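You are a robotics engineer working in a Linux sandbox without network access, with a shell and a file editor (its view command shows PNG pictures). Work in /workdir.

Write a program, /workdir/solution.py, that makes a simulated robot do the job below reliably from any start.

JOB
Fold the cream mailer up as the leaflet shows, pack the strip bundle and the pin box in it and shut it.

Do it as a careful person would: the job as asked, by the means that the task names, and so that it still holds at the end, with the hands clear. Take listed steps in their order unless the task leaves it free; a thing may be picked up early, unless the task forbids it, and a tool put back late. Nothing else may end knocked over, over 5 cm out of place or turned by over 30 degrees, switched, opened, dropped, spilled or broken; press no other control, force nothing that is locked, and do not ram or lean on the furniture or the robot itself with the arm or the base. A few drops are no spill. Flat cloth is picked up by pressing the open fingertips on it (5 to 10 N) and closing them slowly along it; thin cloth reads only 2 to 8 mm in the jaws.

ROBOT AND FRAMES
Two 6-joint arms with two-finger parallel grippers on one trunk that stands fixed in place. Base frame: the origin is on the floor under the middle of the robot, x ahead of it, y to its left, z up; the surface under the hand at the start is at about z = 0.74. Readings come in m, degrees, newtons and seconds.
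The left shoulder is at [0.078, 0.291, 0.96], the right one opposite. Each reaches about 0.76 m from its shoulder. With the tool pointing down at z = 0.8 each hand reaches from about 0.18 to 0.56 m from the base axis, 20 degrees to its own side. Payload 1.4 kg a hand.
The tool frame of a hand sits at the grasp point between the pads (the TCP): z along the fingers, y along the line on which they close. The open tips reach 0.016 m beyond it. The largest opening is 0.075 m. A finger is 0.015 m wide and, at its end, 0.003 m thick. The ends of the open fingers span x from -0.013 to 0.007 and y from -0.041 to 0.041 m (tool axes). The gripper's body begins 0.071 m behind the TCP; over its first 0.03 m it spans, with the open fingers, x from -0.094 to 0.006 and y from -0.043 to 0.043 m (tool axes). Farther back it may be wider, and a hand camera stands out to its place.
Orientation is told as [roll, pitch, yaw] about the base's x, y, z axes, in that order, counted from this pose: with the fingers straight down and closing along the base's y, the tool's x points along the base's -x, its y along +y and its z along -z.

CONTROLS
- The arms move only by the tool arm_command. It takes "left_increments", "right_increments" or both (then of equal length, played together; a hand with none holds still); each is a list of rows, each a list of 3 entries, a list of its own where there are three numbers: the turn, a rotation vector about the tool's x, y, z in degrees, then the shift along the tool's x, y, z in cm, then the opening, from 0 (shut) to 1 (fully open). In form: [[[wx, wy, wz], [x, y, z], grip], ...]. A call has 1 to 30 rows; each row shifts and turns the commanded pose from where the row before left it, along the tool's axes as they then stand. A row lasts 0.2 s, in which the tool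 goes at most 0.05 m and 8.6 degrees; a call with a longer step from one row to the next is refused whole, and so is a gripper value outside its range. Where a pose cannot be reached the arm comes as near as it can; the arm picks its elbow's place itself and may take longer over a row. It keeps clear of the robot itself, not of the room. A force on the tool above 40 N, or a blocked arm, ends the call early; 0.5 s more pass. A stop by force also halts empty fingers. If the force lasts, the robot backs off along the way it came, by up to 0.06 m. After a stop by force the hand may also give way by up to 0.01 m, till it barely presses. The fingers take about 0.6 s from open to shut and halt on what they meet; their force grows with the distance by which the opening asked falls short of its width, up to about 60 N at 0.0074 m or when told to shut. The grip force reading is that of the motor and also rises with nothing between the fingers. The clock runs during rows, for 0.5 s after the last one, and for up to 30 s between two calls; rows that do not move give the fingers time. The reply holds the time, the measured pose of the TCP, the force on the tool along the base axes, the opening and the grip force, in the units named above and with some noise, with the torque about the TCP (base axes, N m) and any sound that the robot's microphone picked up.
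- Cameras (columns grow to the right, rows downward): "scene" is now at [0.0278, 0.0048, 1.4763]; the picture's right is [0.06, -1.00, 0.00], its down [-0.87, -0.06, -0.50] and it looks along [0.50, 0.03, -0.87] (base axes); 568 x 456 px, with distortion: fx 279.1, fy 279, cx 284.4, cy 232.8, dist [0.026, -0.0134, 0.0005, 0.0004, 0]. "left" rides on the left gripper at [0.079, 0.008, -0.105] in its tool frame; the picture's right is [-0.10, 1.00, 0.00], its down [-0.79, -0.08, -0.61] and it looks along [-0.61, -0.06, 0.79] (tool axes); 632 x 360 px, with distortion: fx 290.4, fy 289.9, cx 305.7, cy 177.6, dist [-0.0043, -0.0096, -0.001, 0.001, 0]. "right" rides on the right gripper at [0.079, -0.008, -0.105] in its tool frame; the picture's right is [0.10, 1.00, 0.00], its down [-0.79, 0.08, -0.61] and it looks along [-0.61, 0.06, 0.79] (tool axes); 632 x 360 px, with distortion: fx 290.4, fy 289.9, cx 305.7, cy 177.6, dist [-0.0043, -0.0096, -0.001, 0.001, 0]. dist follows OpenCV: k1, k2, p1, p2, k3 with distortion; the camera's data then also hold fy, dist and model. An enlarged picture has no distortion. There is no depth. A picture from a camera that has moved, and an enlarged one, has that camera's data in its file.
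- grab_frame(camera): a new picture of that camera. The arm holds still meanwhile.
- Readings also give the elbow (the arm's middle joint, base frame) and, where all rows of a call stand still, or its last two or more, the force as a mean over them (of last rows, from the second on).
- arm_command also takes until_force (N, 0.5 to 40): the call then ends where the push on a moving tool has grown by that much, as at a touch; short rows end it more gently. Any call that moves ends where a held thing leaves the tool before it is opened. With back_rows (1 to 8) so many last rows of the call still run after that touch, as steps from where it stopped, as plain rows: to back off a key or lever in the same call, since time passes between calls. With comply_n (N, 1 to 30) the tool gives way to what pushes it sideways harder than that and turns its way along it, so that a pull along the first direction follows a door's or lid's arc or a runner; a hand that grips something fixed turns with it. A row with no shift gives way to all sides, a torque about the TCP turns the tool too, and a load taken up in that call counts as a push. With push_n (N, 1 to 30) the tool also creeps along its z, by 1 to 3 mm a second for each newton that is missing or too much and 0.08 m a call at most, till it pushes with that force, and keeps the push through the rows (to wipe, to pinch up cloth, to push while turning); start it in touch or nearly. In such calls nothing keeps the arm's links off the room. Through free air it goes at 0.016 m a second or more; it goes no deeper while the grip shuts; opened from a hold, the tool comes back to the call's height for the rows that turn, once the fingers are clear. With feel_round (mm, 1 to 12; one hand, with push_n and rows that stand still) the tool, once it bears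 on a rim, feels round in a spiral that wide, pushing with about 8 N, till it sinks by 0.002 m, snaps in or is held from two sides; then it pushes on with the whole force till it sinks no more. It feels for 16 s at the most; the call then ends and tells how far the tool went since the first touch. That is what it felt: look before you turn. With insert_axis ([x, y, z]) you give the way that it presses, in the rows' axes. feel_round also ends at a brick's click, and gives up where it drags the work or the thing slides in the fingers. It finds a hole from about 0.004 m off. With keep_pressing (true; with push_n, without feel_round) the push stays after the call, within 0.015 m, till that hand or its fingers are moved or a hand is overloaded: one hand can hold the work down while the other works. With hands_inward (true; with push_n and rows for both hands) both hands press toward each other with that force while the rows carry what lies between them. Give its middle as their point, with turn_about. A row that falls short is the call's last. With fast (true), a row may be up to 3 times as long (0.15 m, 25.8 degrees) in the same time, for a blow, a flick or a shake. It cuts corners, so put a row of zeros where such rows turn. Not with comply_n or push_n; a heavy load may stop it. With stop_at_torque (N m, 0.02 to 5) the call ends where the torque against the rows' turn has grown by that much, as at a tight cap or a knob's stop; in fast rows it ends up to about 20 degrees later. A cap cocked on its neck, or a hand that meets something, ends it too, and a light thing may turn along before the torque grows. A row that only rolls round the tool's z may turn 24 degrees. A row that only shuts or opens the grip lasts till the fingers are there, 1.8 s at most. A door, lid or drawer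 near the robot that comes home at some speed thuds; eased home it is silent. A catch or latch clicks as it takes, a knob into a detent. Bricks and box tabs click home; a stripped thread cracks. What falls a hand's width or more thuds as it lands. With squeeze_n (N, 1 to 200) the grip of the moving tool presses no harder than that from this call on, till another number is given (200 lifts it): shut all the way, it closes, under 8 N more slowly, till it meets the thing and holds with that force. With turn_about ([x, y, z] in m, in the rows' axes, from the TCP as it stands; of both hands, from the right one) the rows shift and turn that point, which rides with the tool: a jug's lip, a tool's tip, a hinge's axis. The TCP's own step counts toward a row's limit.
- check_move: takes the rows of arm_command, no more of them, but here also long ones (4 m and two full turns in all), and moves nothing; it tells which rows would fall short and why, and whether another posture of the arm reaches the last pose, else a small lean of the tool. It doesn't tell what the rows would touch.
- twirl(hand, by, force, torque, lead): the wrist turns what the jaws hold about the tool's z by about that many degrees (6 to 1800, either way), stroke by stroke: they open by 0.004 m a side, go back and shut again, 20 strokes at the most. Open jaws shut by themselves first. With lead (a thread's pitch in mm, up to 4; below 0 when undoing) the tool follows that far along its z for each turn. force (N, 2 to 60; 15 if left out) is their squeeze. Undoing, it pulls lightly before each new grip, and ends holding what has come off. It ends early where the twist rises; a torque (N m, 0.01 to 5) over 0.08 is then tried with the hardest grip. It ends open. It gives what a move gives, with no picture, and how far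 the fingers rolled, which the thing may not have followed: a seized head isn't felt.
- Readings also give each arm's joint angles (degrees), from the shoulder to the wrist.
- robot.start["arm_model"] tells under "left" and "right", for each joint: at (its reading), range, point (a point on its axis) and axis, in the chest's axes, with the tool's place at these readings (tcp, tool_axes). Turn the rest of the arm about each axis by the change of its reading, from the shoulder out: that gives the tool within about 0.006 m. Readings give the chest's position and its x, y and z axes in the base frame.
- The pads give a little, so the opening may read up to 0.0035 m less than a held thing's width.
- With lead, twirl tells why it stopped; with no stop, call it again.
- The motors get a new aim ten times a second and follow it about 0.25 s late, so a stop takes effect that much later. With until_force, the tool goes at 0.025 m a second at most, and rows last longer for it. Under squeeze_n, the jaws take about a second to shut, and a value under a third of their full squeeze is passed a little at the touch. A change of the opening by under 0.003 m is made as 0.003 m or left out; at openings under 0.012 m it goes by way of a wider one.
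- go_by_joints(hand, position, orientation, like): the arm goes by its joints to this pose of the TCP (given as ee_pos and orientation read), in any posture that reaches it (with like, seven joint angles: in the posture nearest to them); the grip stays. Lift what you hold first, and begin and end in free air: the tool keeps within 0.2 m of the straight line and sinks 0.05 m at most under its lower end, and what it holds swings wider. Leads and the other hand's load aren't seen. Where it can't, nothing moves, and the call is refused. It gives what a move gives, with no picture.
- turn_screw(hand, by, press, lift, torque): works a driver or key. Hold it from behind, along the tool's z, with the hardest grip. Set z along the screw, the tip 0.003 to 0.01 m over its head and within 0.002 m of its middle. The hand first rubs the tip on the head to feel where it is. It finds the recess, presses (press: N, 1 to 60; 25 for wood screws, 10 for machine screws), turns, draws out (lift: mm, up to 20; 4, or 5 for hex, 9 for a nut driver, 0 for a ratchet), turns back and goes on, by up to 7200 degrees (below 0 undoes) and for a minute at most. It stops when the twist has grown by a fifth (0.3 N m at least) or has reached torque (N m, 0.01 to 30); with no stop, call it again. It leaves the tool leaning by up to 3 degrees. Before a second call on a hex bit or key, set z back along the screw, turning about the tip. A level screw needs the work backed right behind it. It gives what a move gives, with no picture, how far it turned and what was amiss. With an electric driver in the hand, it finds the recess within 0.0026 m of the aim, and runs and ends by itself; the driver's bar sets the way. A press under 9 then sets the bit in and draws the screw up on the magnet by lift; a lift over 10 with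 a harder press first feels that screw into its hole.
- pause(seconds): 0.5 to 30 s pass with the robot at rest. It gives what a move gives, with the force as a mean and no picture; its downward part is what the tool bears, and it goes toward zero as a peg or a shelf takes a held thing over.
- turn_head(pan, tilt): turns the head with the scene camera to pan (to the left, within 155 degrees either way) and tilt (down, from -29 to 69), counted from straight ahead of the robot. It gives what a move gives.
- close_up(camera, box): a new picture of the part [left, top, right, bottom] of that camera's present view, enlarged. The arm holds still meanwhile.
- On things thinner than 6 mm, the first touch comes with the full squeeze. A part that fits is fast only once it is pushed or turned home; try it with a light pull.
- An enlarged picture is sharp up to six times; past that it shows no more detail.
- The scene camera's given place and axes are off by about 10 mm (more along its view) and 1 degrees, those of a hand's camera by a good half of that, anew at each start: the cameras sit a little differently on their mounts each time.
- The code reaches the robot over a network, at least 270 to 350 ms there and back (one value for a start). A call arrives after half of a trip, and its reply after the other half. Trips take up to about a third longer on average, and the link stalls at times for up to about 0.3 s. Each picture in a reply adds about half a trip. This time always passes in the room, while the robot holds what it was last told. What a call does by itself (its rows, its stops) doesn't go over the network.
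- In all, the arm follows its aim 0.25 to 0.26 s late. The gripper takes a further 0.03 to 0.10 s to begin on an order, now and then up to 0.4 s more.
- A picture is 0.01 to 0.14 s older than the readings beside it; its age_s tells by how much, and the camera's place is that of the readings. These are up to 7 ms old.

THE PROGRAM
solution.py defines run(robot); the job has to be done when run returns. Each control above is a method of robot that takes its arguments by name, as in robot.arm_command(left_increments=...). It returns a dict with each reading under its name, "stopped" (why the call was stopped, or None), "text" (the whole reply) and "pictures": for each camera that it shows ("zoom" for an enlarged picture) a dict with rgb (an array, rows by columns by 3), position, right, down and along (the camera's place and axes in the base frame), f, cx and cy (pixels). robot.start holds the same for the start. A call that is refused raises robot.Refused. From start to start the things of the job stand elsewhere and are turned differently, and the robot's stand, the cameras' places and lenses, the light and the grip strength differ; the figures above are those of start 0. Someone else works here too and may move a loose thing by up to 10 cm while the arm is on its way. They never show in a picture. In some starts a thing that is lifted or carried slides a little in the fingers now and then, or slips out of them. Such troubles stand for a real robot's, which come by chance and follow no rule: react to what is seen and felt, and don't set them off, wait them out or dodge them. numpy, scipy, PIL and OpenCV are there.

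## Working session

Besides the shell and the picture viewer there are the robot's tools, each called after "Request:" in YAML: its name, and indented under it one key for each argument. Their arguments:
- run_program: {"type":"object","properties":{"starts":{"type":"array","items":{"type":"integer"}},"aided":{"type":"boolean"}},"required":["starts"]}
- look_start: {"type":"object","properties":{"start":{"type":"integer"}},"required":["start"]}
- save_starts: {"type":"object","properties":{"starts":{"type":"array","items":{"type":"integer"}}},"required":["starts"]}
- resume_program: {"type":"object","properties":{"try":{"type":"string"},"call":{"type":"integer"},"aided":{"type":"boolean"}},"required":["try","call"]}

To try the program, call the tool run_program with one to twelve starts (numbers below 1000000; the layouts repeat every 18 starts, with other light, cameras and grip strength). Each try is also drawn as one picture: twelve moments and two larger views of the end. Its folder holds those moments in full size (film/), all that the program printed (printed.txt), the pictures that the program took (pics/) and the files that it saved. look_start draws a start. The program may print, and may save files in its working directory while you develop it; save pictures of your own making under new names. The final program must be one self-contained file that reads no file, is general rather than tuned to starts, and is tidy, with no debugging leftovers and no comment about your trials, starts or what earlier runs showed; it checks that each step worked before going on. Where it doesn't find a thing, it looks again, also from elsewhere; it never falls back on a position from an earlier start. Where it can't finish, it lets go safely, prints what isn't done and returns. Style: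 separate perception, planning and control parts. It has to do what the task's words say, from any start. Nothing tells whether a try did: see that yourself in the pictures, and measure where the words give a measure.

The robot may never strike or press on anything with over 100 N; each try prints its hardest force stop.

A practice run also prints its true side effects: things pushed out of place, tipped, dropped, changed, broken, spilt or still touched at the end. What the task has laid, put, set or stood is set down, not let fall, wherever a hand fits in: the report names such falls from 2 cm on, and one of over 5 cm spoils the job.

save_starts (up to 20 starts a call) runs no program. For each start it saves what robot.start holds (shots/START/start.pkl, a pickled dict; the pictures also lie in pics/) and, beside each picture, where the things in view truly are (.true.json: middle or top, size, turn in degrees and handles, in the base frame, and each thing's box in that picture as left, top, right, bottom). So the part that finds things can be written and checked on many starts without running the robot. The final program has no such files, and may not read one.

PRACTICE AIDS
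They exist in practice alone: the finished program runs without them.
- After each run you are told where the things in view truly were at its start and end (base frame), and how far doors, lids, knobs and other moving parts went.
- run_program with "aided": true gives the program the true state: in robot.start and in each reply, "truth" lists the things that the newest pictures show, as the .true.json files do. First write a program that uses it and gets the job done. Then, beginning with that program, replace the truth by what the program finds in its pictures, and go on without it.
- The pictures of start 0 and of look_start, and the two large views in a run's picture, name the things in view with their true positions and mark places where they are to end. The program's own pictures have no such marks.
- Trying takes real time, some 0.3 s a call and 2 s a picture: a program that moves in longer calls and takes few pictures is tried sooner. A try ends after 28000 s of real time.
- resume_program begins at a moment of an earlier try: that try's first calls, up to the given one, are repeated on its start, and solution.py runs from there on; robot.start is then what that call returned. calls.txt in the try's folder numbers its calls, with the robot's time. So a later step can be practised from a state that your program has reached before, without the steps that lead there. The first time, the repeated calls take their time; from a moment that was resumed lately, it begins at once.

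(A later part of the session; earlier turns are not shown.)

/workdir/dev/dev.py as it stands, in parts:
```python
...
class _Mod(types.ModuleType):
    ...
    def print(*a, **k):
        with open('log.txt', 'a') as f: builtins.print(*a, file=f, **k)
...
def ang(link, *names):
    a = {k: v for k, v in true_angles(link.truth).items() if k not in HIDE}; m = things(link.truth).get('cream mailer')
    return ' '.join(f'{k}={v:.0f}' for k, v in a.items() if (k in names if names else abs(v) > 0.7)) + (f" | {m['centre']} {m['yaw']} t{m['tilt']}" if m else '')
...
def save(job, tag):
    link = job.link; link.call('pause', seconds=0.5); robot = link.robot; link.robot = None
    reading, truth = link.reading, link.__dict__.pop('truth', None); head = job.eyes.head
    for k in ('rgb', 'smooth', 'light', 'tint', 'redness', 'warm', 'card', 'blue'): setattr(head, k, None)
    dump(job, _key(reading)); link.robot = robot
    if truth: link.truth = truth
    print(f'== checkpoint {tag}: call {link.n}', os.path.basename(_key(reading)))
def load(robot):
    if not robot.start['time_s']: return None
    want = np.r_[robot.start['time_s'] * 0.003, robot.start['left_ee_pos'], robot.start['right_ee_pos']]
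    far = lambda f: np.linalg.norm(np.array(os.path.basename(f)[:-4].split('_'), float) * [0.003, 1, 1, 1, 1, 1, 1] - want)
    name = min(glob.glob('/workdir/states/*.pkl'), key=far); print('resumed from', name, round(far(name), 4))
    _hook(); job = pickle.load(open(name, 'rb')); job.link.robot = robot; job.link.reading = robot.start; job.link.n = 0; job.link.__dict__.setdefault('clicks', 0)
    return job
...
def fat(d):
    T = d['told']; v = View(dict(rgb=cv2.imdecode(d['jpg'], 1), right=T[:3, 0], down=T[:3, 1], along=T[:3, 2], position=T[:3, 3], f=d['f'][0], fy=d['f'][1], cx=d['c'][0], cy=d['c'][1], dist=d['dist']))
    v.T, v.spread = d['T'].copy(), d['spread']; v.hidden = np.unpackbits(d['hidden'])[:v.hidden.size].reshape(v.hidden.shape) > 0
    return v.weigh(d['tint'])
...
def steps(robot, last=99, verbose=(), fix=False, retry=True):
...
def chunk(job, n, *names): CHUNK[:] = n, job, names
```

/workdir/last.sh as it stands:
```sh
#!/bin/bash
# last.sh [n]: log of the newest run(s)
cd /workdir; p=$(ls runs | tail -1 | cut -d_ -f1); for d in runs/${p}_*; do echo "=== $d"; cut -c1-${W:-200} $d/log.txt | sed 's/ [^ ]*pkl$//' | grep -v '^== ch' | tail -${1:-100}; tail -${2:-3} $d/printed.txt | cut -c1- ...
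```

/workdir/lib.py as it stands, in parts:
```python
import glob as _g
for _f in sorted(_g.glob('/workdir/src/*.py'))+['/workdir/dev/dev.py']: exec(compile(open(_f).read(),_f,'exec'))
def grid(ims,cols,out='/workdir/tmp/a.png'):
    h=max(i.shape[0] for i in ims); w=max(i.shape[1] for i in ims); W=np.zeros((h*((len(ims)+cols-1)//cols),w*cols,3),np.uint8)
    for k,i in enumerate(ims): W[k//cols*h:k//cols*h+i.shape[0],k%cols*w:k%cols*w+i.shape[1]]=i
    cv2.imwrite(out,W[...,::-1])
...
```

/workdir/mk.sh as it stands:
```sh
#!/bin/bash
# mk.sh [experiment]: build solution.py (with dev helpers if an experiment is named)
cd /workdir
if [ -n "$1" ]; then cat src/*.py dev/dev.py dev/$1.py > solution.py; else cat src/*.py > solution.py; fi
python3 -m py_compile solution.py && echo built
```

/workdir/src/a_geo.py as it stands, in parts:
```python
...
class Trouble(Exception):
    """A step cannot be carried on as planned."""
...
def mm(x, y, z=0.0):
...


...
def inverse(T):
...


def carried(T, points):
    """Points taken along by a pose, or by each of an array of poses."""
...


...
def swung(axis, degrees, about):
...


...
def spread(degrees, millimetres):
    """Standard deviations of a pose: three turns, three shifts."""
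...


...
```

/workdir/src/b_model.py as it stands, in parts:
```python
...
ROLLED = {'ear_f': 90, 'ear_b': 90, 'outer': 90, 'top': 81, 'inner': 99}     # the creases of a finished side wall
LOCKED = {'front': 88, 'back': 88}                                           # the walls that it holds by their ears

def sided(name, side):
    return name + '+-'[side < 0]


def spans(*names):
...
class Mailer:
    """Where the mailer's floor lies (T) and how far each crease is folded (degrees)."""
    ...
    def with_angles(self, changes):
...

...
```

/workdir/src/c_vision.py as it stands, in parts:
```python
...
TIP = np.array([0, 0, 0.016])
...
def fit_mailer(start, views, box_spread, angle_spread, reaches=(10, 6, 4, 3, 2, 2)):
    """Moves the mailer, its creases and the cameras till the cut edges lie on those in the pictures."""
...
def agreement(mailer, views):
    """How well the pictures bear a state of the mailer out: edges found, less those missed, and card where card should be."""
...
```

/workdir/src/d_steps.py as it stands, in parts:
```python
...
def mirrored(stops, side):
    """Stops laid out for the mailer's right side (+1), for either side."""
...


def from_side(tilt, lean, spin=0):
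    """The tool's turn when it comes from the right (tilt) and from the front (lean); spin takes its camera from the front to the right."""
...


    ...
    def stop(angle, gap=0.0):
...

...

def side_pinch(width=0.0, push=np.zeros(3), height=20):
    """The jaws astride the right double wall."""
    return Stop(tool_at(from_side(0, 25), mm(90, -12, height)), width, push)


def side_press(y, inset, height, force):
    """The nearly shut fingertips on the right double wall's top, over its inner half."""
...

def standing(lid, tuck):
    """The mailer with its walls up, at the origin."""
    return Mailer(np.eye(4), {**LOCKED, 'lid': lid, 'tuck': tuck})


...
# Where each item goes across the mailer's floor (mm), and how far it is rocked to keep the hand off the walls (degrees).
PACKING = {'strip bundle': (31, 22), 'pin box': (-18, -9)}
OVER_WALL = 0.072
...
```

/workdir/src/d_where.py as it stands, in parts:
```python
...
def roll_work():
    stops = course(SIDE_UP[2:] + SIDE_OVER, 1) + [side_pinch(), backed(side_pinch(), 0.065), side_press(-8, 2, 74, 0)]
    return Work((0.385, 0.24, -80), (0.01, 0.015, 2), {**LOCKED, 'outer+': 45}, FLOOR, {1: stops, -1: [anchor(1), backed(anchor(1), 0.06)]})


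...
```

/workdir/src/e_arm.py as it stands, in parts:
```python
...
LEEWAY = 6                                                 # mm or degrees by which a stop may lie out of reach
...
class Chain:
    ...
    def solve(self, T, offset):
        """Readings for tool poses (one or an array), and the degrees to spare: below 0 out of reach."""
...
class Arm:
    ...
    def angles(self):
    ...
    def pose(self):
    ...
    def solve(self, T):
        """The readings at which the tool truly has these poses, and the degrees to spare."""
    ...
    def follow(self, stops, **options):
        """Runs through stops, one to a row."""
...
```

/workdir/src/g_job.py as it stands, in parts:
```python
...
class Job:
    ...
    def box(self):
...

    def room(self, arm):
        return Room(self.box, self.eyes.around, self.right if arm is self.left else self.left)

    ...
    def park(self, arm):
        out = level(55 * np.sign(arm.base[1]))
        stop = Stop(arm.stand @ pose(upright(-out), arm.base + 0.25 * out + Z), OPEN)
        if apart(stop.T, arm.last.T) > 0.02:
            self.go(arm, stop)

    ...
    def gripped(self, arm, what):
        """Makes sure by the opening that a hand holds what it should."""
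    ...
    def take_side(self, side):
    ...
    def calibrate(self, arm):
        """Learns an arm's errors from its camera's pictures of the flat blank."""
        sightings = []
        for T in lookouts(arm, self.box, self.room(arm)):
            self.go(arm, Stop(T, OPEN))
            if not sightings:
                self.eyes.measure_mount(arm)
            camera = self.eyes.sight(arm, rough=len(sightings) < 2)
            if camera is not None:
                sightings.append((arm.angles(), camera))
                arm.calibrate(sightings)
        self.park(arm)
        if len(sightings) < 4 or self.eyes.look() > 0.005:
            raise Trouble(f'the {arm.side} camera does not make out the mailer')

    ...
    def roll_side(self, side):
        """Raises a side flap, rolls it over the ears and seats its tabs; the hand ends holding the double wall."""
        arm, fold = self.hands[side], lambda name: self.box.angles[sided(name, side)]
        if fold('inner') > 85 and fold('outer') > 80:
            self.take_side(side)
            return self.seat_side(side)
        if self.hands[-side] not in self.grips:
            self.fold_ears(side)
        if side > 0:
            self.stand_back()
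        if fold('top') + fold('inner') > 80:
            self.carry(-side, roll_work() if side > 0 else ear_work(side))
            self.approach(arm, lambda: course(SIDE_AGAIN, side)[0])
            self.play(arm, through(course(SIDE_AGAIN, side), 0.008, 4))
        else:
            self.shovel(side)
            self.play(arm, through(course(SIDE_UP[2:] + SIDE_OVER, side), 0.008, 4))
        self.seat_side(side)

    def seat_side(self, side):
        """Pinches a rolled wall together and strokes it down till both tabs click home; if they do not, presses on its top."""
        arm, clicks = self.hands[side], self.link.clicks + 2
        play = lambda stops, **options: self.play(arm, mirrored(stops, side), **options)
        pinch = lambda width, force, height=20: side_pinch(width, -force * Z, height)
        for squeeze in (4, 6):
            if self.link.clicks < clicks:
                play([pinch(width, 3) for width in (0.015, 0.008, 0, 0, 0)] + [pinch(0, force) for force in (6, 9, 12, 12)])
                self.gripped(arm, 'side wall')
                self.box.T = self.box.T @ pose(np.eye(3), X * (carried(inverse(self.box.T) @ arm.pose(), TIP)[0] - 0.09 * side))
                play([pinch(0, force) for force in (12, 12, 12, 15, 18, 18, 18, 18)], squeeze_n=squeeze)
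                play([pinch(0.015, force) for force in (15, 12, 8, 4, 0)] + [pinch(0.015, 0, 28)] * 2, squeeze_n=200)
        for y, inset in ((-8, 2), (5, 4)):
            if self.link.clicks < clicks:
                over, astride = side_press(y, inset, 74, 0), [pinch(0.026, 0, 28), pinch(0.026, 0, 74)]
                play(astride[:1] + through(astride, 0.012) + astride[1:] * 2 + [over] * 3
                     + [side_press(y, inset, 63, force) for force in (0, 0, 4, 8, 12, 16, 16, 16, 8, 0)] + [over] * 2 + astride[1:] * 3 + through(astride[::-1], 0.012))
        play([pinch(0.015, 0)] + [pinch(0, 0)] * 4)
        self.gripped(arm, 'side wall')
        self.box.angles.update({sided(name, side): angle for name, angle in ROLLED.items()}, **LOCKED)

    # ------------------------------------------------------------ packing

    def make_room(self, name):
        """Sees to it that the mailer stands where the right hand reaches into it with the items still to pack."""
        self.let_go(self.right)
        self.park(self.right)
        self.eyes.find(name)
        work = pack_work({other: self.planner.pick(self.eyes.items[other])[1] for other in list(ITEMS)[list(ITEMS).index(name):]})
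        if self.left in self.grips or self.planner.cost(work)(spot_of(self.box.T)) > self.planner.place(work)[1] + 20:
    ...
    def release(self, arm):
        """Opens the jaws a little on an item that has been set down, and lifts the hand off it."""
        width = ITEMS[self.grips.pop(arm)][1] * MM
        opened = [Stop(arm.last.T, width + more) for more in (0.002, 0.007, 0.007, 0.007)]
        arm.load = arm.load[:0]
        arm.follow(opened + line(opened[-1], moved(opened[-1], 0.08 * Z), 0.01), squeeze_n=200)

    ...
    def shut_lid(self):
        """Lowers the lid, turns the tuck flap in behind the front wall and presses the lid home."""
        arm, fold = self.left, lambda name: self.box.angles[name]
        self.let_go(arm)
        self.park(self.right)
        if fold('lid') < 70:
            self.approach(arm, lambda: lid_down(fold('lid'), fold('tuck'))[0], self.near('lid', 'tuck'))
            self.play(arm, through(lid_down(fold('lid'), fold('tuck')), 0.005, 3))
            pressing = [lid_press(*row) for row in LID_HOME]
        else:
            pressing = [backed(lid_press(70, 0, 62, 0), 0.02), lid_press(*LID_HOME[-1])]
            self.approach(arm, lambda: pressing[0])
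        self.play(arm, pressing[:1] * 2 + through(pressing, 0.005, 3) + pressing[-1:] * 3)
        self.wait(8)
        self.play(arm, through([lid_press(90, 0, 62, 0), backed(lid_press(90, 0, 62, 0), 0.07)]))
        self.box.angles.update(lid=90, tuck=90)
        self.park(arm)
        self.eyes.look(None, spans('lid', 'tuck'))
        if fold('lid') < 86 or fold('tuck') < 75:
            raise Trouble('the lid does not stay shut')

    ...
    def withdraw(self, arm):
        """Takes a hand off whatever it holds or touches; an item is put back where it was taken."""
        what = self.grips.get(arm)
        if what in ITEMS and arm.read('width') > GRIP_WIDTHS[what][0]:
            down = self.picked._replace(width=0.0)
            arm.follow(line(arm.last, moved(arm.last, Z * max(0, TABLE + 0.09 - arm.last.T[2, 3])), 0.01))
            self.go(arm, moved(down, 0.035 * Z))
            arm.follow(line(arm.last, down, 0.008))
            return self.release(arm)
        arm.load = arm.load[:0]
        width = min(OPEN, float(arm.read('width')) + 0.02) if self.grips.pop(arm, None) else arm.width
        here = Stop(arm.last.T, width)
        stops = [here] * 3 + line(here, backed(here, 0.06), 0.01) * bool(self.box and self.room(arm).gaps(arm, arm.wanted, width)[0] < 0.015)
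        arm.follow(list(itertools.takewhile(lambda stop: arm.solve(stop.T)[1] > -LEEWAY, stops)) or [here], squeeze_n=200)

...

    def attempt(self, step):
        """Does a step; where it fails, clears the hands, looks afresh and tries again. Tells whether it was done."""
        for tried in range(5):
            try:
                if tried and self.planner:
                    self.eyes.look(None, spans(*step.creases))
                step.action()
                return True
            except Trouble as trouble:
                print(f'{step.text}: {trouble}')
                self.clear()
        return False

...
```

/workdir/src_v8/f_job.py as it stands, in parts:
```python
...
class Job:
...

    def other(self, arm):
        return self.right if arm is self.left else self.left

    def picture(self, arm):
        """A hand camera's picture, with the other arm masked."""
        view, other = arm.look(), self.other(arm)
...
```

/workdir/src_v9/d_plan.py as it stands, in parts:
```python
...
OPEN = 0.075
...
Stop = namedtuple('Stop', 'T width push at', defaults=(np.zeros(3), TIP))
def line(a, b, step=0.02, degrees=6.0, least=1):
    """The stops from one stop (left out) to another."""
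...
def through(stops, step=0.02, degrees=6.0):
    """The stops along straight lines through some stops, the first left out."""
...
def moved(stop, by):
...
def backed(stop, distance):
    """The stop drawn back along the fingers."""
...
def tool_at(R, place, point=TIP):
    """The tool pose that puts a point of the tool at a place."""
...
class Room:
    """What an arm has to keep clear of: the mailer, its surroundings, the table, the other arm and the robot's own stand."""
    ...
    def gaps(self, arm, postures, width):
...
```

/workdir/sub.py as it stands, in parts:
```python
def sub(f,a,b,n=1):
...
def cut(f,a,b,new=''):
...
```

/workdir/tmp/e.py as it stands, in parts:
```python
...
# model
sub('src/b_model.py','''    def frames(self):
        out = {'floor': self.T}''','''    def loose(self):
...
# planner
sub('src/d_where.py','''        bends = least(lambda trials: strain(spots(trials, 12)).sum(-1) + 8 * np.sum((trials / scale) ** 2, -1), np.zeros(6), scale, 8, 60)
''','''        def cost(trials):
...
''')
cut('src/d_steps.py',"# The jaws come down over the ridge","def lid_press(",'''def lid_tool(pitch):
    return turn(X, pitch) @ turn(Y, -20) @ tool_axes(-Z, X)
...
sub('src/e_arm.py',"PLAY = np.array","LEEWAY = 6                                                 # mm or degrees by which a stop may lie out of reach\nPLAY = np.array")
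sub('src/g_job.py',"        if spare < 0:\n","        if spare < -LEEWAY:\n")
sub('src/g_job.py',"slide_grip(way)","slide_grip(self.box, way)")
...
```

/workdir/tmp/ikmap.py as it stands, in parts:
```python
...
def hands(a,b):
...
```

```bash
cd /workdir; ls runs/073_start3/film runs/073_start9/film | tr '\n' ' '; sed -n '143,160p' runs/073_start3/calls.txt | cut -c1-160; ls runs/073_start3/pics | tail -12 | tr '\n' ' '; ls runs/073_start9/pics | tail -32 | grep png | tr '\n' ' '
```

```text
runs/073_start3/film: 00_0s.png 01_24s.png 02_46s.png 03_75s.png 04_98s.png 05_127s.png 06_158s.png 07_198s.png 08_240s.png 09_297s.png 10_354s.png 11_434s.png  runs/073_start9/film: 00_0s.png 01_20s.png 02_52s.png 03_85s.png 04_114s.png 05_149s.png 06_190s.png 07_244s.png 08_310s.png 09_395s.png 10_497s.png 11_598s.png 143 331.5 s grab_frame
144 333.8 s arm_command
145 336.6 s arm_command
146 338.4 s arm_command
147 340.1 s arm_command
148 341.6 s arm_command
149 348.4 s arm_command
150 351.2 s arm_command
151 353.6 s arm_command
152 355.7 s arm_command
153 358.9 s arm_command
154 361.3 s arm_command
155 363.5 s arm_command
156 370.1 s arm_command
157 376.7 s arm_command
158 378.7 s arm_command
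159 379.0 s close_up
160 381.9 s arm_command
205_zoom.json 205_zoom.png 206_zoom.json 206_zoom.png 209_zoom.json 209_zoom.png 210_zoom.json 210_zoom.png 214_zoom.json 214_zoom.png 215_zoom.json 215_zoom.png 222_zoom.png 223_right.png 227_zoom.png 229_right.png 235_zoom.png 238_zoom.png 239_right.png 242_zoom.png 248_zoom.png 251_zoom.png 252_left.png 254_zoom.png 258_zoom.png 259_zoom.png 263_zoom.png 264_zoom.png 
```

```bash
cd /workdir; ls runs/073_start3/pics | grep png | tail -9 | tr '\n' ' '; cat tools.py | head -30; grep -n "close_up" runs/073_start9/calls.txt | sed -n '20,30p' | tr '\n' ' '; ls runs/073_start9/pics | grep png | tail -22 | tr '\n' ' '
```

```text
194_zoom.png 201_zoom.png 202_zoom.png 205_zoom.png 206_zoom.png 209_zoom.png 210_zoom.png 214_zoom.png 215_zoom.png import sys,glob,os
from PIL import Image, ImageDraw
def sheet(files,out='tmp/a.png',cols=3,scale=1.0):
    ims=[Image.open(f).convert('RGB') for f in files]
    ims=[i.resize((int(i.width*scale),int(i.height*scale)),Image.LANCZOS) for i in ims]
    w=max(i.width for i in ims); h=max(i.height for i in ims)
    rows=(len(ims)+cols-1)//cols
    W=Image.new('RGB',(w*min(cols,len(ims)),h*rows))
    for k,(i,f) in enumerate(zip(ims,files)):
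        ImageDraw.Draw(i).text((3,3),os.path.basename(f)[:-4],fill=(255,255,0))
        W.paste(i,((k%cols)*w,(k//cols)*h))
    W.save(out)
if __name__=='__main__':
    a=sys.argv[1:]
    cols=3;scale=1.0
    while a and a[0].startswith('-'):
        if a[0]=='-c': cols=int(a[1])
        if a[0]=='-s': scale=float(a[1])
        a=a[2:]
    sheet(a,cols=cols,scale=scale)
129:129 301.7 s close_up 132:132 309.9 s close_up 137:137 329.2 s close_up 140:140 334.8 s close_up 145:145 353.7 s close_up 151:151 369.3 s close_up 168:168 428.6 s close_up 173:173 447.2 s close_up 176:176 462.1 s close_up 181:181 472.5 s close_up 184:184 480.3 s close_up 186_right.png 204_zoom.png 210_zoom.png 213_zoom.png 214_left.png 219_zoom.png 222_zoom.png 223_right.png 227_zoom.png 229_right.png 235_zoom.png 238_zoom.png 239_right.png 242_zoom.png 248_zoom.png 251_zoom.png 252_left.png 254_zoom.png 258_zoom.png 259_zoom.png 263_zoom.png 264_zoom.png 
```

```bash
cd /workdir; python3 - <<'E'
from PIL import Image
a=Image.open('runs/073_start3/film/10_354s.png'); b=Image.open('runs/073_start9/film/09_395s.png'); print(a.size)
ims=[a.crop((190,110,370,290)).resize((450,450),Image.LANCZOS),Image.open('runs/073_start3/pics/194_zoom.png').resize((450,450)),Image.open('runs/073_start9/pics/204_zoom.png').resize((450,450))]
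W=Image.new('RGB',(1350,450))
for k,i in enumerate(ims): W.paste(i,(450*k,0))
W.save('tmp/a.png')
E
```

```text
(640, 400)
```

View /workdir/tmp/a.png

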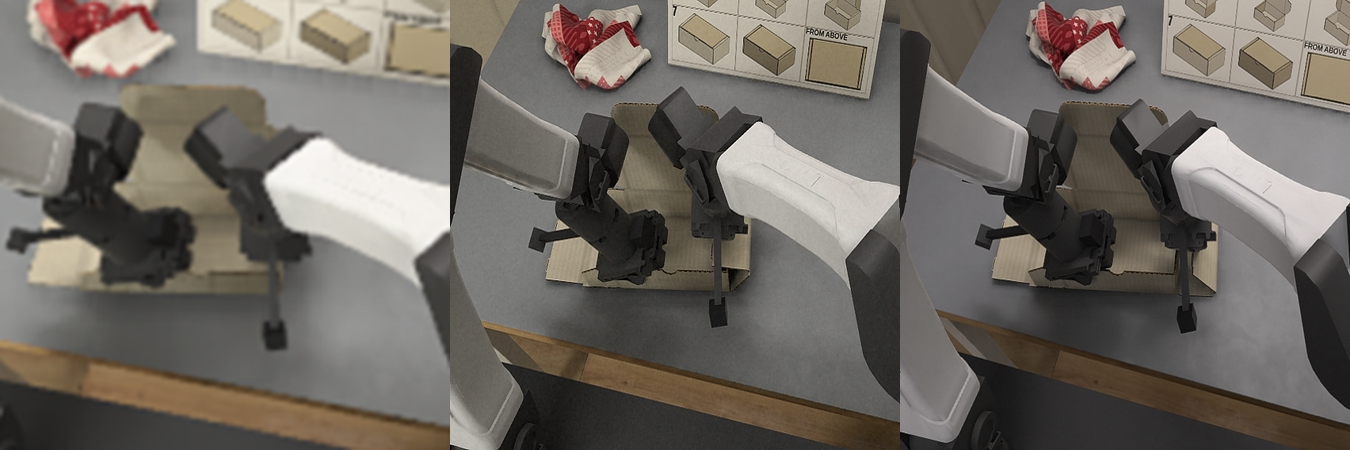

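```bash
cd /workdir; cat > dev/x2.py <<'E'
_seat = Job.seat_side
def _seat2(self, side):
    s = '+-'[side < 0]
    print(ang(self.link)); chunk(self, 30, 'front', 'back', *[n + s for n in ROLLED]); _seat(self, side)
Job.seat_side = _seat2
def run(robot):
    steps(robot, 7, retry=False)
E
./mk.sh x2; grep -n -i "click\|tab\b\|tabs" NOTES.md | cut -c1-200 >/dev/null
```

```text
built
```

Request:
resume_program:
  try: "073_start9"
  call: 147
  aided: true

```text
start 9: the program ran to its end; ended at 398 s after 16 calls; force stops 0; side effects: kit box front is still touched; kit box right side is still touched; kit box right inner is still touched; picture: runs/075_start9/film.png
truly, at the start (base frame, m): cream mailer middle [0.446, 0.044, 0.741], turned -14.0 degrees; strip bundle middle [0.518, -0.251, 0.756], turned -41.0 degrees; cream mailer inside top [0.447, 0.048, 0.743], turned -14.0 degrees; pin box middle [0.459, -0.319, 0.756], turned -48.0 degrees; cream mailer left lid wing middle [0.387, 0.235, 0.741], turned to 0.0 degrees (shut 90.0, open 0.0); cream mailer tuck flap middle [0.507, 0.288, 0.741], turned to -0.0 degrees (shut 90.0, open 0.0); cream mailer left back ear middle [0.355, 0.154, 0.741], turned to 0.0 degrees (shut 90.0, open 0.0); cream mailer lid middle [0.487, 0.209, 0.741], turned to -0.0 degrees (shut 90.0, open 0.0); cream mailer left inner wall middle [0.263, 0.09, 0.741], turned to 0.0 degrees (shut 90.0, open 0.0); cream mailer left wall top middle [0.295, 0.082, 0.741], turned to 0.0 degrees (shut 90.0, open 0.0); cream mailer back wall middle [0.467, 0.128, 0.741], turned to -0.0 degrees (shut 90.0, open 0.0); cream mailer left outer wall middle [0.327, 0.074, 0.741], turned to -0.0 degrees (shut 90.0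, open 0.0); black order tray middle [0.487, -0.283, 0.745], turned -44.0 degrees; cream mailer right lid wing middle [0.588, 0.185, 0.741], turned to 0.0 degrees (shut 90.0, open 0.0)
truly, at the end (base frame, m): cream mailer middle [0.385, 0.243, 0.743], turned -79.0 degrees; strip bundle middle [0.518, -0.251, 0.756], turned -41.0 degrees; cream mailer inside top [0.389, 0.244, 0.745], turned -79.0 degrees; pin box middle [0.459, -0.319, 0.756], turned -48.0 degrees; cream mailer right front ear middle [0.371, 0.148, 0.77], turned to 89.9 degrees (shut 90.0, open 0.0); cream mailer right inner wall middle [0.402, 0.158, 0.773], turned to 100.6 degrees (shut 90.0, open 0.0); cream mailer right outer wall middle [0.403, 0.151, 0.771], turned to 90.4 degrees (shut 90.0, open 0.0); cream mailer right wall top middle [0.403, 0.154, 0.801], turned to 79.8 degrees (shut 90.0, open 0.0); cream mailer left front ear middle [0.307, 0.344, 0.774], turned to 0.2 degrees (shut 90.0, open 0.0); cream mailer right back ear middle [0.434, 0.161, 0.771], turned to 89.9 degrees (shut 90.0, open 0.0); cream mailer front wall middle [0.329, 0.231, 0.772], turned to 88.7 degrees (shut 90.0, open 0.0); cream mailer left outer wall middle [0.361, 0.364, 0.746], turned to 0.6 degrees (shut 90.0, open 0.0); cream mailer right lid wing middle [0.461, 0.15, 0.856], turned to 1.4 degrees (shut 90.0, open 0.0); cream mailer left wall top middle [0.355, 0.396, 0.747], turned to 1.2 degrees (shut 90.0, open 0.0); cream mailer back wall middle [0.441, 0.254, 0.773], turned to 88.0 degrees (shut 90.0, open 0.0); cream mailer left back ear middle [0.422, 0.367, 0.773], turned to -7.4 degrees (shut 90.0, open 0.0)
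truly, parts that move: cream mailer left lid wing turns from 90 (shut) to 0 (open) degrees: 0 at the start, -0.4 to 0 on the way, -0.4 at the end; cream mailer tuck flap turns from 90 (shut) to 0 (open) degrees: -0 at the start, -0 to -0 on the way, -0 at the end; cream mailer left back ear turns from 90 (shut) to 0 (open) degrees: 0 at the start, -7.5 to 0 on the way, -7.4 at the end; cream mailer lid turns from 90 (shut) to 0 (open) degrees: -0 at the start, -0 to 3.2 on the way, 3.2 at the end; cream mailer left inner wall turns from 90 (shut) to 0 (open) degrees: 0 at the start, -0.1 to 0.2 on the way, 0.2 at the end; cream mailer left wall top turns from 90 (shut) to 0 (open) degrees: 0 at the start, 0 to 4.6 on the way, 1.2 at the end; cream mailer back wall turns from 90 (shut) to 0 (open) degrees: -0 at the start, -0 to 88 on the way, 88 at the end; cream mailer left outer wall turns from 90 (shut) to 0 (open) degrees: -0 at the start, -0 to 2.7 on the way, 0.6 at the end
```

```bash
cd /workdir; W=190 ./last.sh 70
```

```text
=== runs/075_start9
resumed from /workdir/states/357.1_0.3112_0.2971_0.7752_0.3741_0.0970_0.7989.pkl 0.0006
--- 7 roll the right wall  t=357
  5  look r 312/353 236/310 moved 4 err [-0.3  0.5 -2.1]  | 
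     place [0.385, 0.238, -80.003] 0 strain 0
front=88 back=83 ear_f+=89 ear_b+=89 outer+=89 top+=82 inner+=84 wing+=2 ear_b-=-8 top-=1 | [0.387, 0.245, 0.744] -79.0 t1
 12 r[ 92 -26  20] w8 F[-5  2 10] front=88 back=83 ear_f+=90 ear_b+=90 outer+=90 top+=71 inner+=109  box [2 5 9] t 1
   # 13 heard: click, click
 13 r[ 93 -29  -1] w10 F[ 0  1 12] front=88 back=88 ear_f+=90 ear_b+=90 outer+=90 top+=80 inner+=100  box [1 5 1] t 1
 14 r[ 89 -20  24] w15 F[-3  4 -1] front=88 back=88 ear_f+=90 ear_b+=90 outer+=90 top+=80 inner+=100  box [1 4 1] t 1
 15 r[ 91 -19  19] w9 F[ 5 -4  2] front=89 back=88 ear_f+=90 ear_b+=90 outer+=90 top+=80 inner+=101  box [1 4 1] t 1
END front=89 back=88 ear_f+=90 ear_b+=90 outer+=90 top+=80 inner+=101 wing+=1 ear_b-=-7 top-=1 | [0.385, 0.243, 0.743] -79.0 t1 398.1
```

```bash
cd /workdir; cat > tmp/ed.py <<'E'
from sub import *
cut('src/d_steps.py',"def side_pinch(","def standing(",'''def side_pinch(width=0.0, push=np.zeros(3), height=20, rock=0.0):
    """The jaws astride the right double wall; rocked inward, they drag its inner half down."""
    return Stop(swung(-Y, rock, mm(90, 0, 40)) @ tool_at(from_side(0, 25), mm(90, -12, height)), width, push)


''')
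sub('src/d_where.py',"side_press(-8, 2, 74, 0)]","side_pinch(rock=12)]")
cut('src/g_job.py',"    def seat_side(","    # ------------------------------------------------------------ packing",'''    def seat_side(self, side):
        """Pinches a rolled wall together and rocks the pinch, which drags the inner wall down, till both tabs click home."""
        arm, clicks = self.hands[side], self.link.clicks + 2
        play = lambda stops, **options: self.play(arm, mirrored(stops, side), **options)
        pinch = lambda width, force, rock=0: side_pinch(width, -force * Z, rock=rock)
        for squeeze, rock in ((14, 10), (20, 14), (10, 14)):
            play([pinch(width, 3) for width in (0.015, 0.008, 0, 0, 0)] + [pinch(0, force) for force in (6, 9, 12, 12)], squeeze_n=200)
            self.gripped(arm, 'side wall')
            self.box.T = self.box.T @ pose(np.eye(3), X * (carried(inverse(self.box.T) @ arm.pose(), TIP)[0] - 0.09 * side))
            if self.link.clicks < clicks:
                play([pinch(0, 12, angle) for angle in rock * np.r_[0, 0, np.linspace(0, 1, 9), 1, 1, 1]], squeeze_n=squeeze)
                play([pinch(0.016, 6, rock)] * 2 + [pinch(0.016, 3, angle) for angle in np.linspace(rock, 0, 5)], squeeze_n=200)
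            if self.link.clicks >= clicks:
                break
        play([pinch(0, 0)] * 4)
        self.gripped(arm, 'side wall')
        self.box.angles.update({sided(name, side): angle for name, angle in ROLLED.items()}, **LOCKED)

''')
E
python3 tmp/ed.py; sed -i 's/chunk(self, 30,/chunk(self, 3,/' dev/x2.py; ./mk.sh x2
```

```text
built
```

Request:
resume_program:
  try: "073_start9"
  call: 147
  aided: true

```text
start 9: the program ran to its end; ended at 408 s after 25 calls; force stops 0; side effects: kit box front is still touched; kit box right side is still touched; kit box right inner is still touched; picture: runs/076_start9/film.png
truly, at the start (base frame, m): cream mailer middle [0.446, 0.044, 0.741], turned -14.0 degrees; strip bundle middle [0.518, -0.251, 0.756], turned -41.0 degrees; cream mailer inside top [0.447, 0.048, 0.743], turned -14.0 degrees; pin box middle [0.459, -0.319, 0.756], turned -48.0 degrees; cream mailer left lid wing middle [0.387, 0.235, 0.741], turned to 0.0 degrees (shut 90.0, open 0.0); cream mailer tuck flap middle [0.507, 0.288, 0.741], turned to -0.0 degrees (shut 90.0, open 0.0); cream mailer left back ear middle [0.355, 0.154, 0.741], turned to 0.0 degrees (shut 90.0, open 0.0); cream mailer lid middle [0.487, 0.209, 0.741], turned to -0.0 degrees (shut 90.0, open 0.0); cream mailer left inner wall middle [0.263, 0.09, 0.741], turned to 0.0 degrees (shut 90.0, open 0.0); cream mailer left wall top middle [0.295, 0.082, 0.741], turned to 0.0 degrees (shut 90.0, open 0.0); cream mailer back wall middle [0.467, 0.128, 0.741], turned to -0.0 degrees (shut 90.0, open 0.0); cream mailer left outer wall middle [0.327, 0.074, 0.741], turned to -0.0 degrees (shut 90.0, open 0.0); black order tray middle [0.487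, -0.283, 0.745], turned -44.0 degrees; cream mailer right lid wing middle [0.588, 0.185, 0.741], turned to 0.0 degrees (shut 90.0, open 0.0)
truly, at the end (base frame, m): cream mailer middle [0.377, 0.218, 0.743], turned -79.0 degrees; strip bundle middle [0.518, -0.251, 0.756], turned -41.0 degrees; cream mailer inside top [0.381, 0.219, 0.745], turned -79.0 degrees; pin box middle [0.459, -0.319, 0.756], turned -48.0 degrees; cream mailer right front ear middle [0.363, 0.123, 0.772], turned to 89.5 degrees (shut 90.0, open 0.0); cream mailer right outer wall middle [0.396, 0.126, 0.772], turned to 89.7 degrees (shut 90.0, open 0.0); cream mailer right inner wall middle [0.395, 0.132, 0.774], turned to 101.4 degrees (shut 90.0, open 0.0); cream mailer right wall top middle [0.396, 0.129, 0.802], turned to 78.9 degrees (shut 90.0, open 0.0); cream mailer left front ear middle [0.299, 0.319, 0.774], turned to 0.2 degrees (shut 90.0, open 0.0); cream mailer front wall middle [0.321, 0.206, 0.773], turned to 88.3 degrees (shut 90.0, open 0.0); cream mailer right back ear middle [0.427, 0.135, 0.771], turned to 89.5 degrees (shut 90.0, open 0.0); cream mailer left outer wall middle [0.354, 0.338, 0.745], turned to 0.7 degrees (shut 90.0, open 0.0); cream mailer left wall top middle [0.347, 0.371, 0.746], turned to 1.2 degrees (shut 90.0, open 0.0); cream mailer right lid wing middle [0.455, 0.126, 0.856], turned to 1.4 degrees (shut 90.0, open 0.0); cream mailer back wall middle [0.434, 0.229, 0.772], turned to 87.9 degrees (shut 90.0, open 0.0); cream mailer left back ear middle [0.415, 0.342, 0.772], turned to -7.4 degrees (shut 90.0, open 0.0)
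truly, parts that move: cream mailer left lid wing turns from 90 (shut) to 0 (open) degrees: 0 at the start, -0.4 to 0 on the way, -0.4 at the end; cream mailer tuck flap turns from 90 (shut) to 0 (open) degrees: -0 at the start, -0 to -0 on the way, -0 at the end; cream mailer left back ear turns from 90 (shut) to 0 (open) degrees: 0 at the start, -7.5 to 0 on the way, -7.4 at the end; cream mailer lid turns from 90 (shut) to 0 (open) degrees: -0 at the start, -0 to 3.2 on the way, 3.2 at the end; cream mailer left inner wall turns from 90 (shut) to 0 (open) degrees: 0 at the start, -0.1 to 0.4 on the way, 0.4 at the end; cream mailer left wall top turns from 90 (shut) to 0 (open) degrees: 0 at the start, 0 to 4.7 on the way, 1.2 at the end; cream mailer back wall turns from 90 (shut) to 0 (open) degrees: -0 at the start, -0 to 87.9 on the way, 87.9 at the end; cream mailer left outer wall turns from 90 (shut) to 0 (open) degrees: -0 at the start, -0 to 2.7 on the way, 0.7 at the end
```

```bash
cd /workdir; W=230 ./last.sh 70
```

```text
=== runs/076_start9
resumed from /workdir/states/357.1_0.3112_0.2971_0.7752_0.3741_0.0970_0.7989.pkl 0.0006
--- 7 roll the right wall  t=357
  5  look r 312/354 240/310 moved 3 err [-0.2 -0.  -1. ]  | 
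     place [0.378, 0.215, -79.633] 3 strain 0
front=88 back=84 ear_f+=90 ear_b+=90 outer+=89 top+=89 inner+=75 wing+=2 ear_b-=-8 outer-=1 top-=1 | [0.381, 0.222, 0.744] -78.0 t1
 12 r[ 92 -25  21] w8 F[-1 -2  2] front=88 back=84 ear_f+=90 ear_b+=90 outer+=90 top+=69 inner+=111  box [1 6 9] t 2
 13 r[ 91 -27  20] w8 F[-6  3  5] front=88 back=84 ear_f+=90 ear_b+=90 outer+=90 top+=69 inner+=111  box [1 6 9] t 2
 14 r[ 92 -27  19] w8 F[-2  0 10] front=88 back=84 ear_f+=90 ear_b+=90 outer+=90 top+=69 inner+=111  box [1 6 9] t 2
 15 r[ 92 -28  18] w9 F[ 5 -3 13] front=88 back=84 ear_f+=90 ear_b+=90 outer+=90 top+=70 inner+=110  box [1 7 4] t 2
 16 r[ 92 -28  19] w10 F[ 6 -4 13] front=88 back=84 ear_f+=90 ear_b+=90 outer+=90 top+=74 inner+=106  box [1 7 4] t 2
   # 17 heard: click, click
 17 r[ 93 -29  18] w12 F[ 7 -4 12] front=88 back=84 ear_f+=90 ear_b+=90 outer+=90 top+=80 inner+=101  box [1 7 4] t 1
 18 r[ 93 -29  18] w12 F[ 5 -5 13] front=88 back=84 ear_f+=90 ear_b+=90 outer+=90 top+=80 inner+=101  box [1 7 4] t 1
 19 r[ 93 -29  18] w12 F[ 7 -4 12] front=88 back=84 ear_f+=90 ear_b+=90 outer+=90 top+=80 inner+=101  box [1 7 4] t 1
 20 r[ 92 -30  14] w16 F[ 4 -4  2] front=88 back=88 ear_f+=90 ear_b+=90 outer+=90 top+=79 inner+=101  box [1 6 3] t 1
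 21 r[ 93 -26   8] w16 F[-10   7  -2] front=88 back=88 ear_f+=90 ear_b+=90 outer+=90 top+=78 inner+=101  box [0 3 0] t 1
 22 r[ 94 -26   7] w16 F[-1 -1 -1] front=88 back=88 ear_f+=90 ear_b+=90 outer+=90 top+=78 inner+=101  box [0 3 0] t 1
 23 r[ 91 -21  17] w9 F[-6  3  1] front=88 back=88 ear_f+=90 ear_b+=90 outer+=90 top+=79 inner+=102  box [ 0  2 -1] t 1
 24 r[ 91 -21  17] w9 F[-4  3  0] front=88 back=88 ear_f+=90 ear_b+=90 outer+=90 top+=79 inner+=102  box [ 0  2 -1] t 1
END front=88 back=88 ear_f+=90 ear_b+=90 outer+=90 top+=79 inner+=101 wing+=1 ear_b-=-7 top-=1 | [0.377, 0.218, 0.743] -79.0 t1 408.0
```

```bash
cd /workdir; cat tmp/lk.py | head -30; python3 tmp/lk.py 073_start7 289 296
```

```text
"""lk.py run n... : overlay of result and truth for saved looks"""
from lib import *
import sys
ims=[]
for n in sys.argv[2:]:
    f=glob.glob(f'/workdir/runs/{sys.argv[1]}*/look_{int(n):03d}.pkl')[0]; m,vs,free,t,who=pickle.load(open(f,'rb'))
    m=Mailer(m['T'],m['angles']); views=[fat(d) for d in vs]; r=refit(m,views,free or {}); print(n,who,spot_of(m.T),spot_of(r.T),r.support, t and spot_of(t['T']))
    for v in views: ims.append(overlay(r,v))
grid(ims,min(len(ims),3 if len(ims)!=4 else 2))
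289 shut_lid/attempt [  0.4   0.2 -95.2] [  0.4    0.2  -95.69] [(206, 307)] [  0.4    0.2  -94.98]
296 approach/shut_lid [  0.4   0.2 -95.7] [  0.4    0.21 -95.66] [(152, 243), (40, 97)] [  0.4    0.2  -94.98]
```

View /workdir/tmp/a.png

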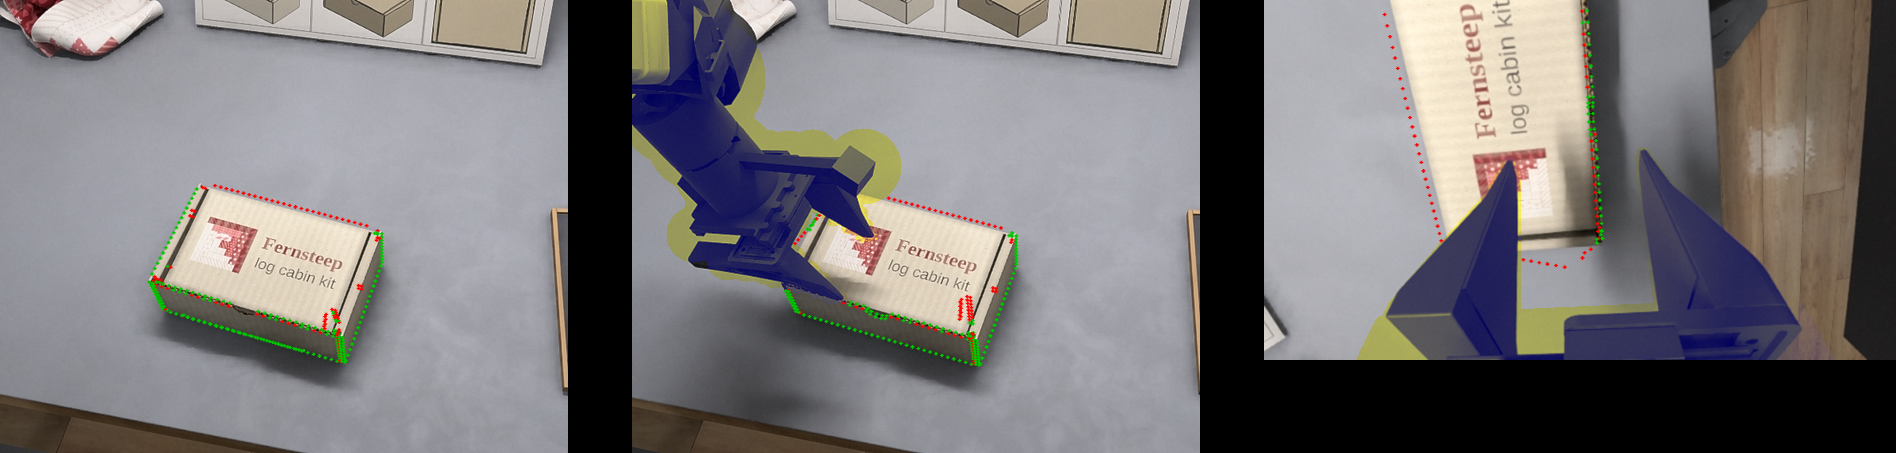

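```bash
cd /workdir; cat > tmp/shut.py <<'E'
from lib import *
for n in (289,293,301):
    m,vs,free,t,who=pickle.load(open(f'runs/073_start7/look_{n}.pkl','rb'))
    views=[fat(d) for d in vs]; m=Mailer(m['T'],{**m['angles'],'back':91,'front':89,'lid':91,'tuck':88})
    r=fit_mailer(m,views,spread((0.2,0.2,2),(5,5,1)),{}); print(r.support)
    print([ (l,round(agreement(r.with_angles({'lid':l,'tuck':88}),views))) for l in range(50,97,4)])
    print([ (l,round(agreement(r.with_angles({'lid':91,'tuck':l}),views))) for l in range(50,120,6)])
E
python3 tmp/shut.py; grep -A12 "^--- 15" runs/073_start7/log.txt | grep miss | cut -c1-200
```

```text
[(211, 260)]
[(50, 693), (54, 684), (58, 681), (62, 686), (66, 695), (70, 704), (74, 715), (78, 712), (82, 742), (86, 747), (90, 755), (94, 753)]
[(50, 613), (56, 627), (62, 639), (68, 659), (74, 679), (80, 707), (86, 767), (92, 757), (98, 755), (104, 753), (110, 748), (116, 749)]
[(212, 258)]
[(50, 698), (54, 690), (58, 684), (62, 687), (66, 700), (70, 706), (74, 720), (78, 720), (82, 750), (86, 756), (90, 758), (94, 757)]
[(50, 618), (56, 632), (62, 642), (68, 661), (74, 684), (80, 712), (86, 770), (92, 759), (98, 759), (104, 758), (110, 753), (116, 753)]
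[(209, 257)]
[(50, 699), (54, 690), (58, 683), (62, 688), (66, 701), (70, 707), (74, 717), (78, 718), (82, 745), (86, 760), (90, 766), (94, 761)]
[(50, 617), (56, 633), (62, 643), (68, 664), (74, 684), (80, 710), (86, 769), (92, 763), (98, 761), (104, 760), (110, 756), (116, 754)]
284 l shut_lid miss [-6.6  0.9 -4.4] [ 0.2  1.9 -0.5] F [ 0.3 -0.1  3.2] w 0.0313 g 3.9 front=90 back=91 lid=71 tuck=113 ear_f+=90 top+=78 wing+=90 ear_f-=90 outer-=90 top-=83 inner-=96 wing-=93 | [0.
285 l shut_lid miss [-1.   5.3 -6.7] [ 1.6  0.6 -0. ] F [-2.2 -1.9  5.9] w 0.0623 g 0.5 front=89 back=91 lid=91 tuck=88 ear_f+=90 top+=78 wing+=90 ear_f-=90 outer-=90 top-=83 inner-=96 wing-=93 | [0.3
287 l shut_lid miss [-0.2  3.4  0. ] [ 0.7  0.1 -0.2] F [ 1.9 -0.7 -1.8] w 0.0623 g 0.1 front=89 back=91 lid=91 tuck=88 top+=78 wing+=90 ear_f-=90 ear_b-=90 outer-=90 top-=83 inner-=96 wing-=93 | [0.3
297 l shut_lid miss [-13.4   9.7  -3.5] [2.5 3.1 0.3] F [-1.9  4.  13.6] w 0.0617 g 0.1 front=89 back=91 lid=92 tuck=88 ear_f+=90 wing+=90 ear_f-=90 ear_b-=90 outer-=90 top-=83 inner-=96 wing-=93 | [0
299 l shut_lid miss [-3.1  1.2  3.2] [ 0.1  0.2 -0.2] F [-3.  -1.3 -2.3] w 0.062 g 0.0 front=89 back=91 lid=92 tuck=88 top+=78 wing+=90 ear_f-=90 ear_b-=90 outer-=90 top-=83 inner-=96 wing-=93 | [0.39
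```

```bash
cd /workdir; cat > tmp/ed.py <<'E'
from sub import *
J='src/g_job.py'
sub('src/b_model.py',"\n\n\ndef sided(","\nSHUT = {'front': 89, 'back': 91, 'lid': 91, 'tuck': 88}\n\n\ndef sided(")
sub(J,"self.box.angles.update(lid=90, tuck=90)","self.box.angles.update(SHUT)")
sub(J,"""        sightings = []
        for T in""","""        sightings = []
        self.park(self.other(arm))
        for T in""")
sub(J,"""    def room(self, arm):
        return Room(self.box, self.eyes.around, self.right if arm is self.left else self.left)""","""    def other(self, arm):
        return self.right if arm is self.left else self.left

    def room(self, arm):
        return Room(self.box, self.eyes.around, self.other(arm))""")
sub(J,"arm.base + 0.25 * out + Z), OPEN)","arm.base + 0.25 * out + Z), arm.width)")
sub(J,"for more in (0.002, 0.007, 0.007, 0.007)]","for more in (0.002, 0.005, 0.005, 0.005)]")
sub('src/d_steps.py',"'pin box': (-18, -9)","'pin box': (-19, -15)")
sub(J,"""            self.take_side(side)
            return self.seat_side(side)
""","""            self.take_side(side)
            return self.seat_side(side, stands=True)
""")
sub(J,'''    def seat_side(self, side):
        """Pinches a rolled wall together and rocks the pinch, which drags the inner wall down, till both tabs click home."""''','''    def seat_side(self, side, stands=False):
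        """Pinches a rolled wall together and rocks the pinch, which drags the inner wall down, till both tabs click home.

        Without the clicks, only a wall that has been seen to stand by itself counts as done."""''')
sub(J,"((14, 10), (20, 14), (10, 14))","((14, 13), (20, 15), (9, 15))")
sub(J,"""                break
        play([pinch(0, 0)] * 4)""","""                break
        else:
            if not stands:
                raise Trouble('the tabs do not click')
        play([pinch(0, 0)] * 4)""")
sub(J,"[pinch(0.016, 6, rock)] * 2 + [pinch(0.016, 3, angle) for","[pinch(0, 3, rock)] + [pinch(0.018, 0, rock)] * 2 + [pinch(0.018, 0, angle) for")
cut(J,"        stops = [here] * 3 + line(here, backed","    def attempt(",'''        near = self.box and self.room(arm).gaps(arm, arm.wanted, width)[0] < 0.015
        stops = [here] * 3 + (through([here, backed(here, 0.06), moved(backed(here, 0.06), 0.04 * Z)], 0.01) if near else [])
        arm.follow(list(itertools.takewhile(lambda stop: arm.solve(stop.T)[1] > -LEEWAY, stops)) or [here], squeeze_n=200)

    def clear(self):
        """Takes both hands away; the one that has held the mailer longest goes last."""
        last = next(iter(self.grips), self.left)
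        first = self.other(last)
        for action, arm in ((self.withdraw, first), (self.park, first), (self.withdraw, last), (self.park, last), (self.park, first)):
            try:
                action(arm)
            except Trouble as trouble:
                print(f'while clearing the {arm.side} hand: {trouble}')

''')
sub('src/d_where.py',"side_pinch(rock=12)]","side_pinch(rock=8)]")
E
python3 tmp/ed.py; cat > dev/s1.py <<'E'
def run(robot):
    steps(robot, 99, verbose=range(99), fix=False)
E
./mk.sh s1; cp -r src src_v10; (python3 tmp/dry.py 'range(0,18,2)' '[0]' > tmp/d0.txt &  python3 tmp/dry.py 'range(1,18,2)' '[0]' > tmp/d1.txt; wait); sort -n tmp/d0.txt tmp/d1.txt | cut -c1-170 | grep -v " ok "
```

```text
built
0 0 FAIL 5 the left arm does not reach fold_back:209 play:59 follow:215 orders:208 [0.37 0.21 4.99] | gap -27 raise_wall/play/stand 4s
2 0 FAIL 5 the left arm does not reach fold_back:209 play:59 follow:215 orders:208 [ 0.4   0.2  -1.72] | gap -3 fold_back/play/stand 3s
4 0 FAIL 5 the left arm does not reach fold_back:209 play:59 follow:215 orders:208 [0.39 0.25 9.24] | gap -14 raise_wall/play/stand 5s
10 0 FAIL 2 no free way for the left arm lay_blank:162 go:38 route:96 [0.38 0.2  2.95] | gap 3 lay_blank/[0.59 0.24 0.88 0.04]52 1s
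```

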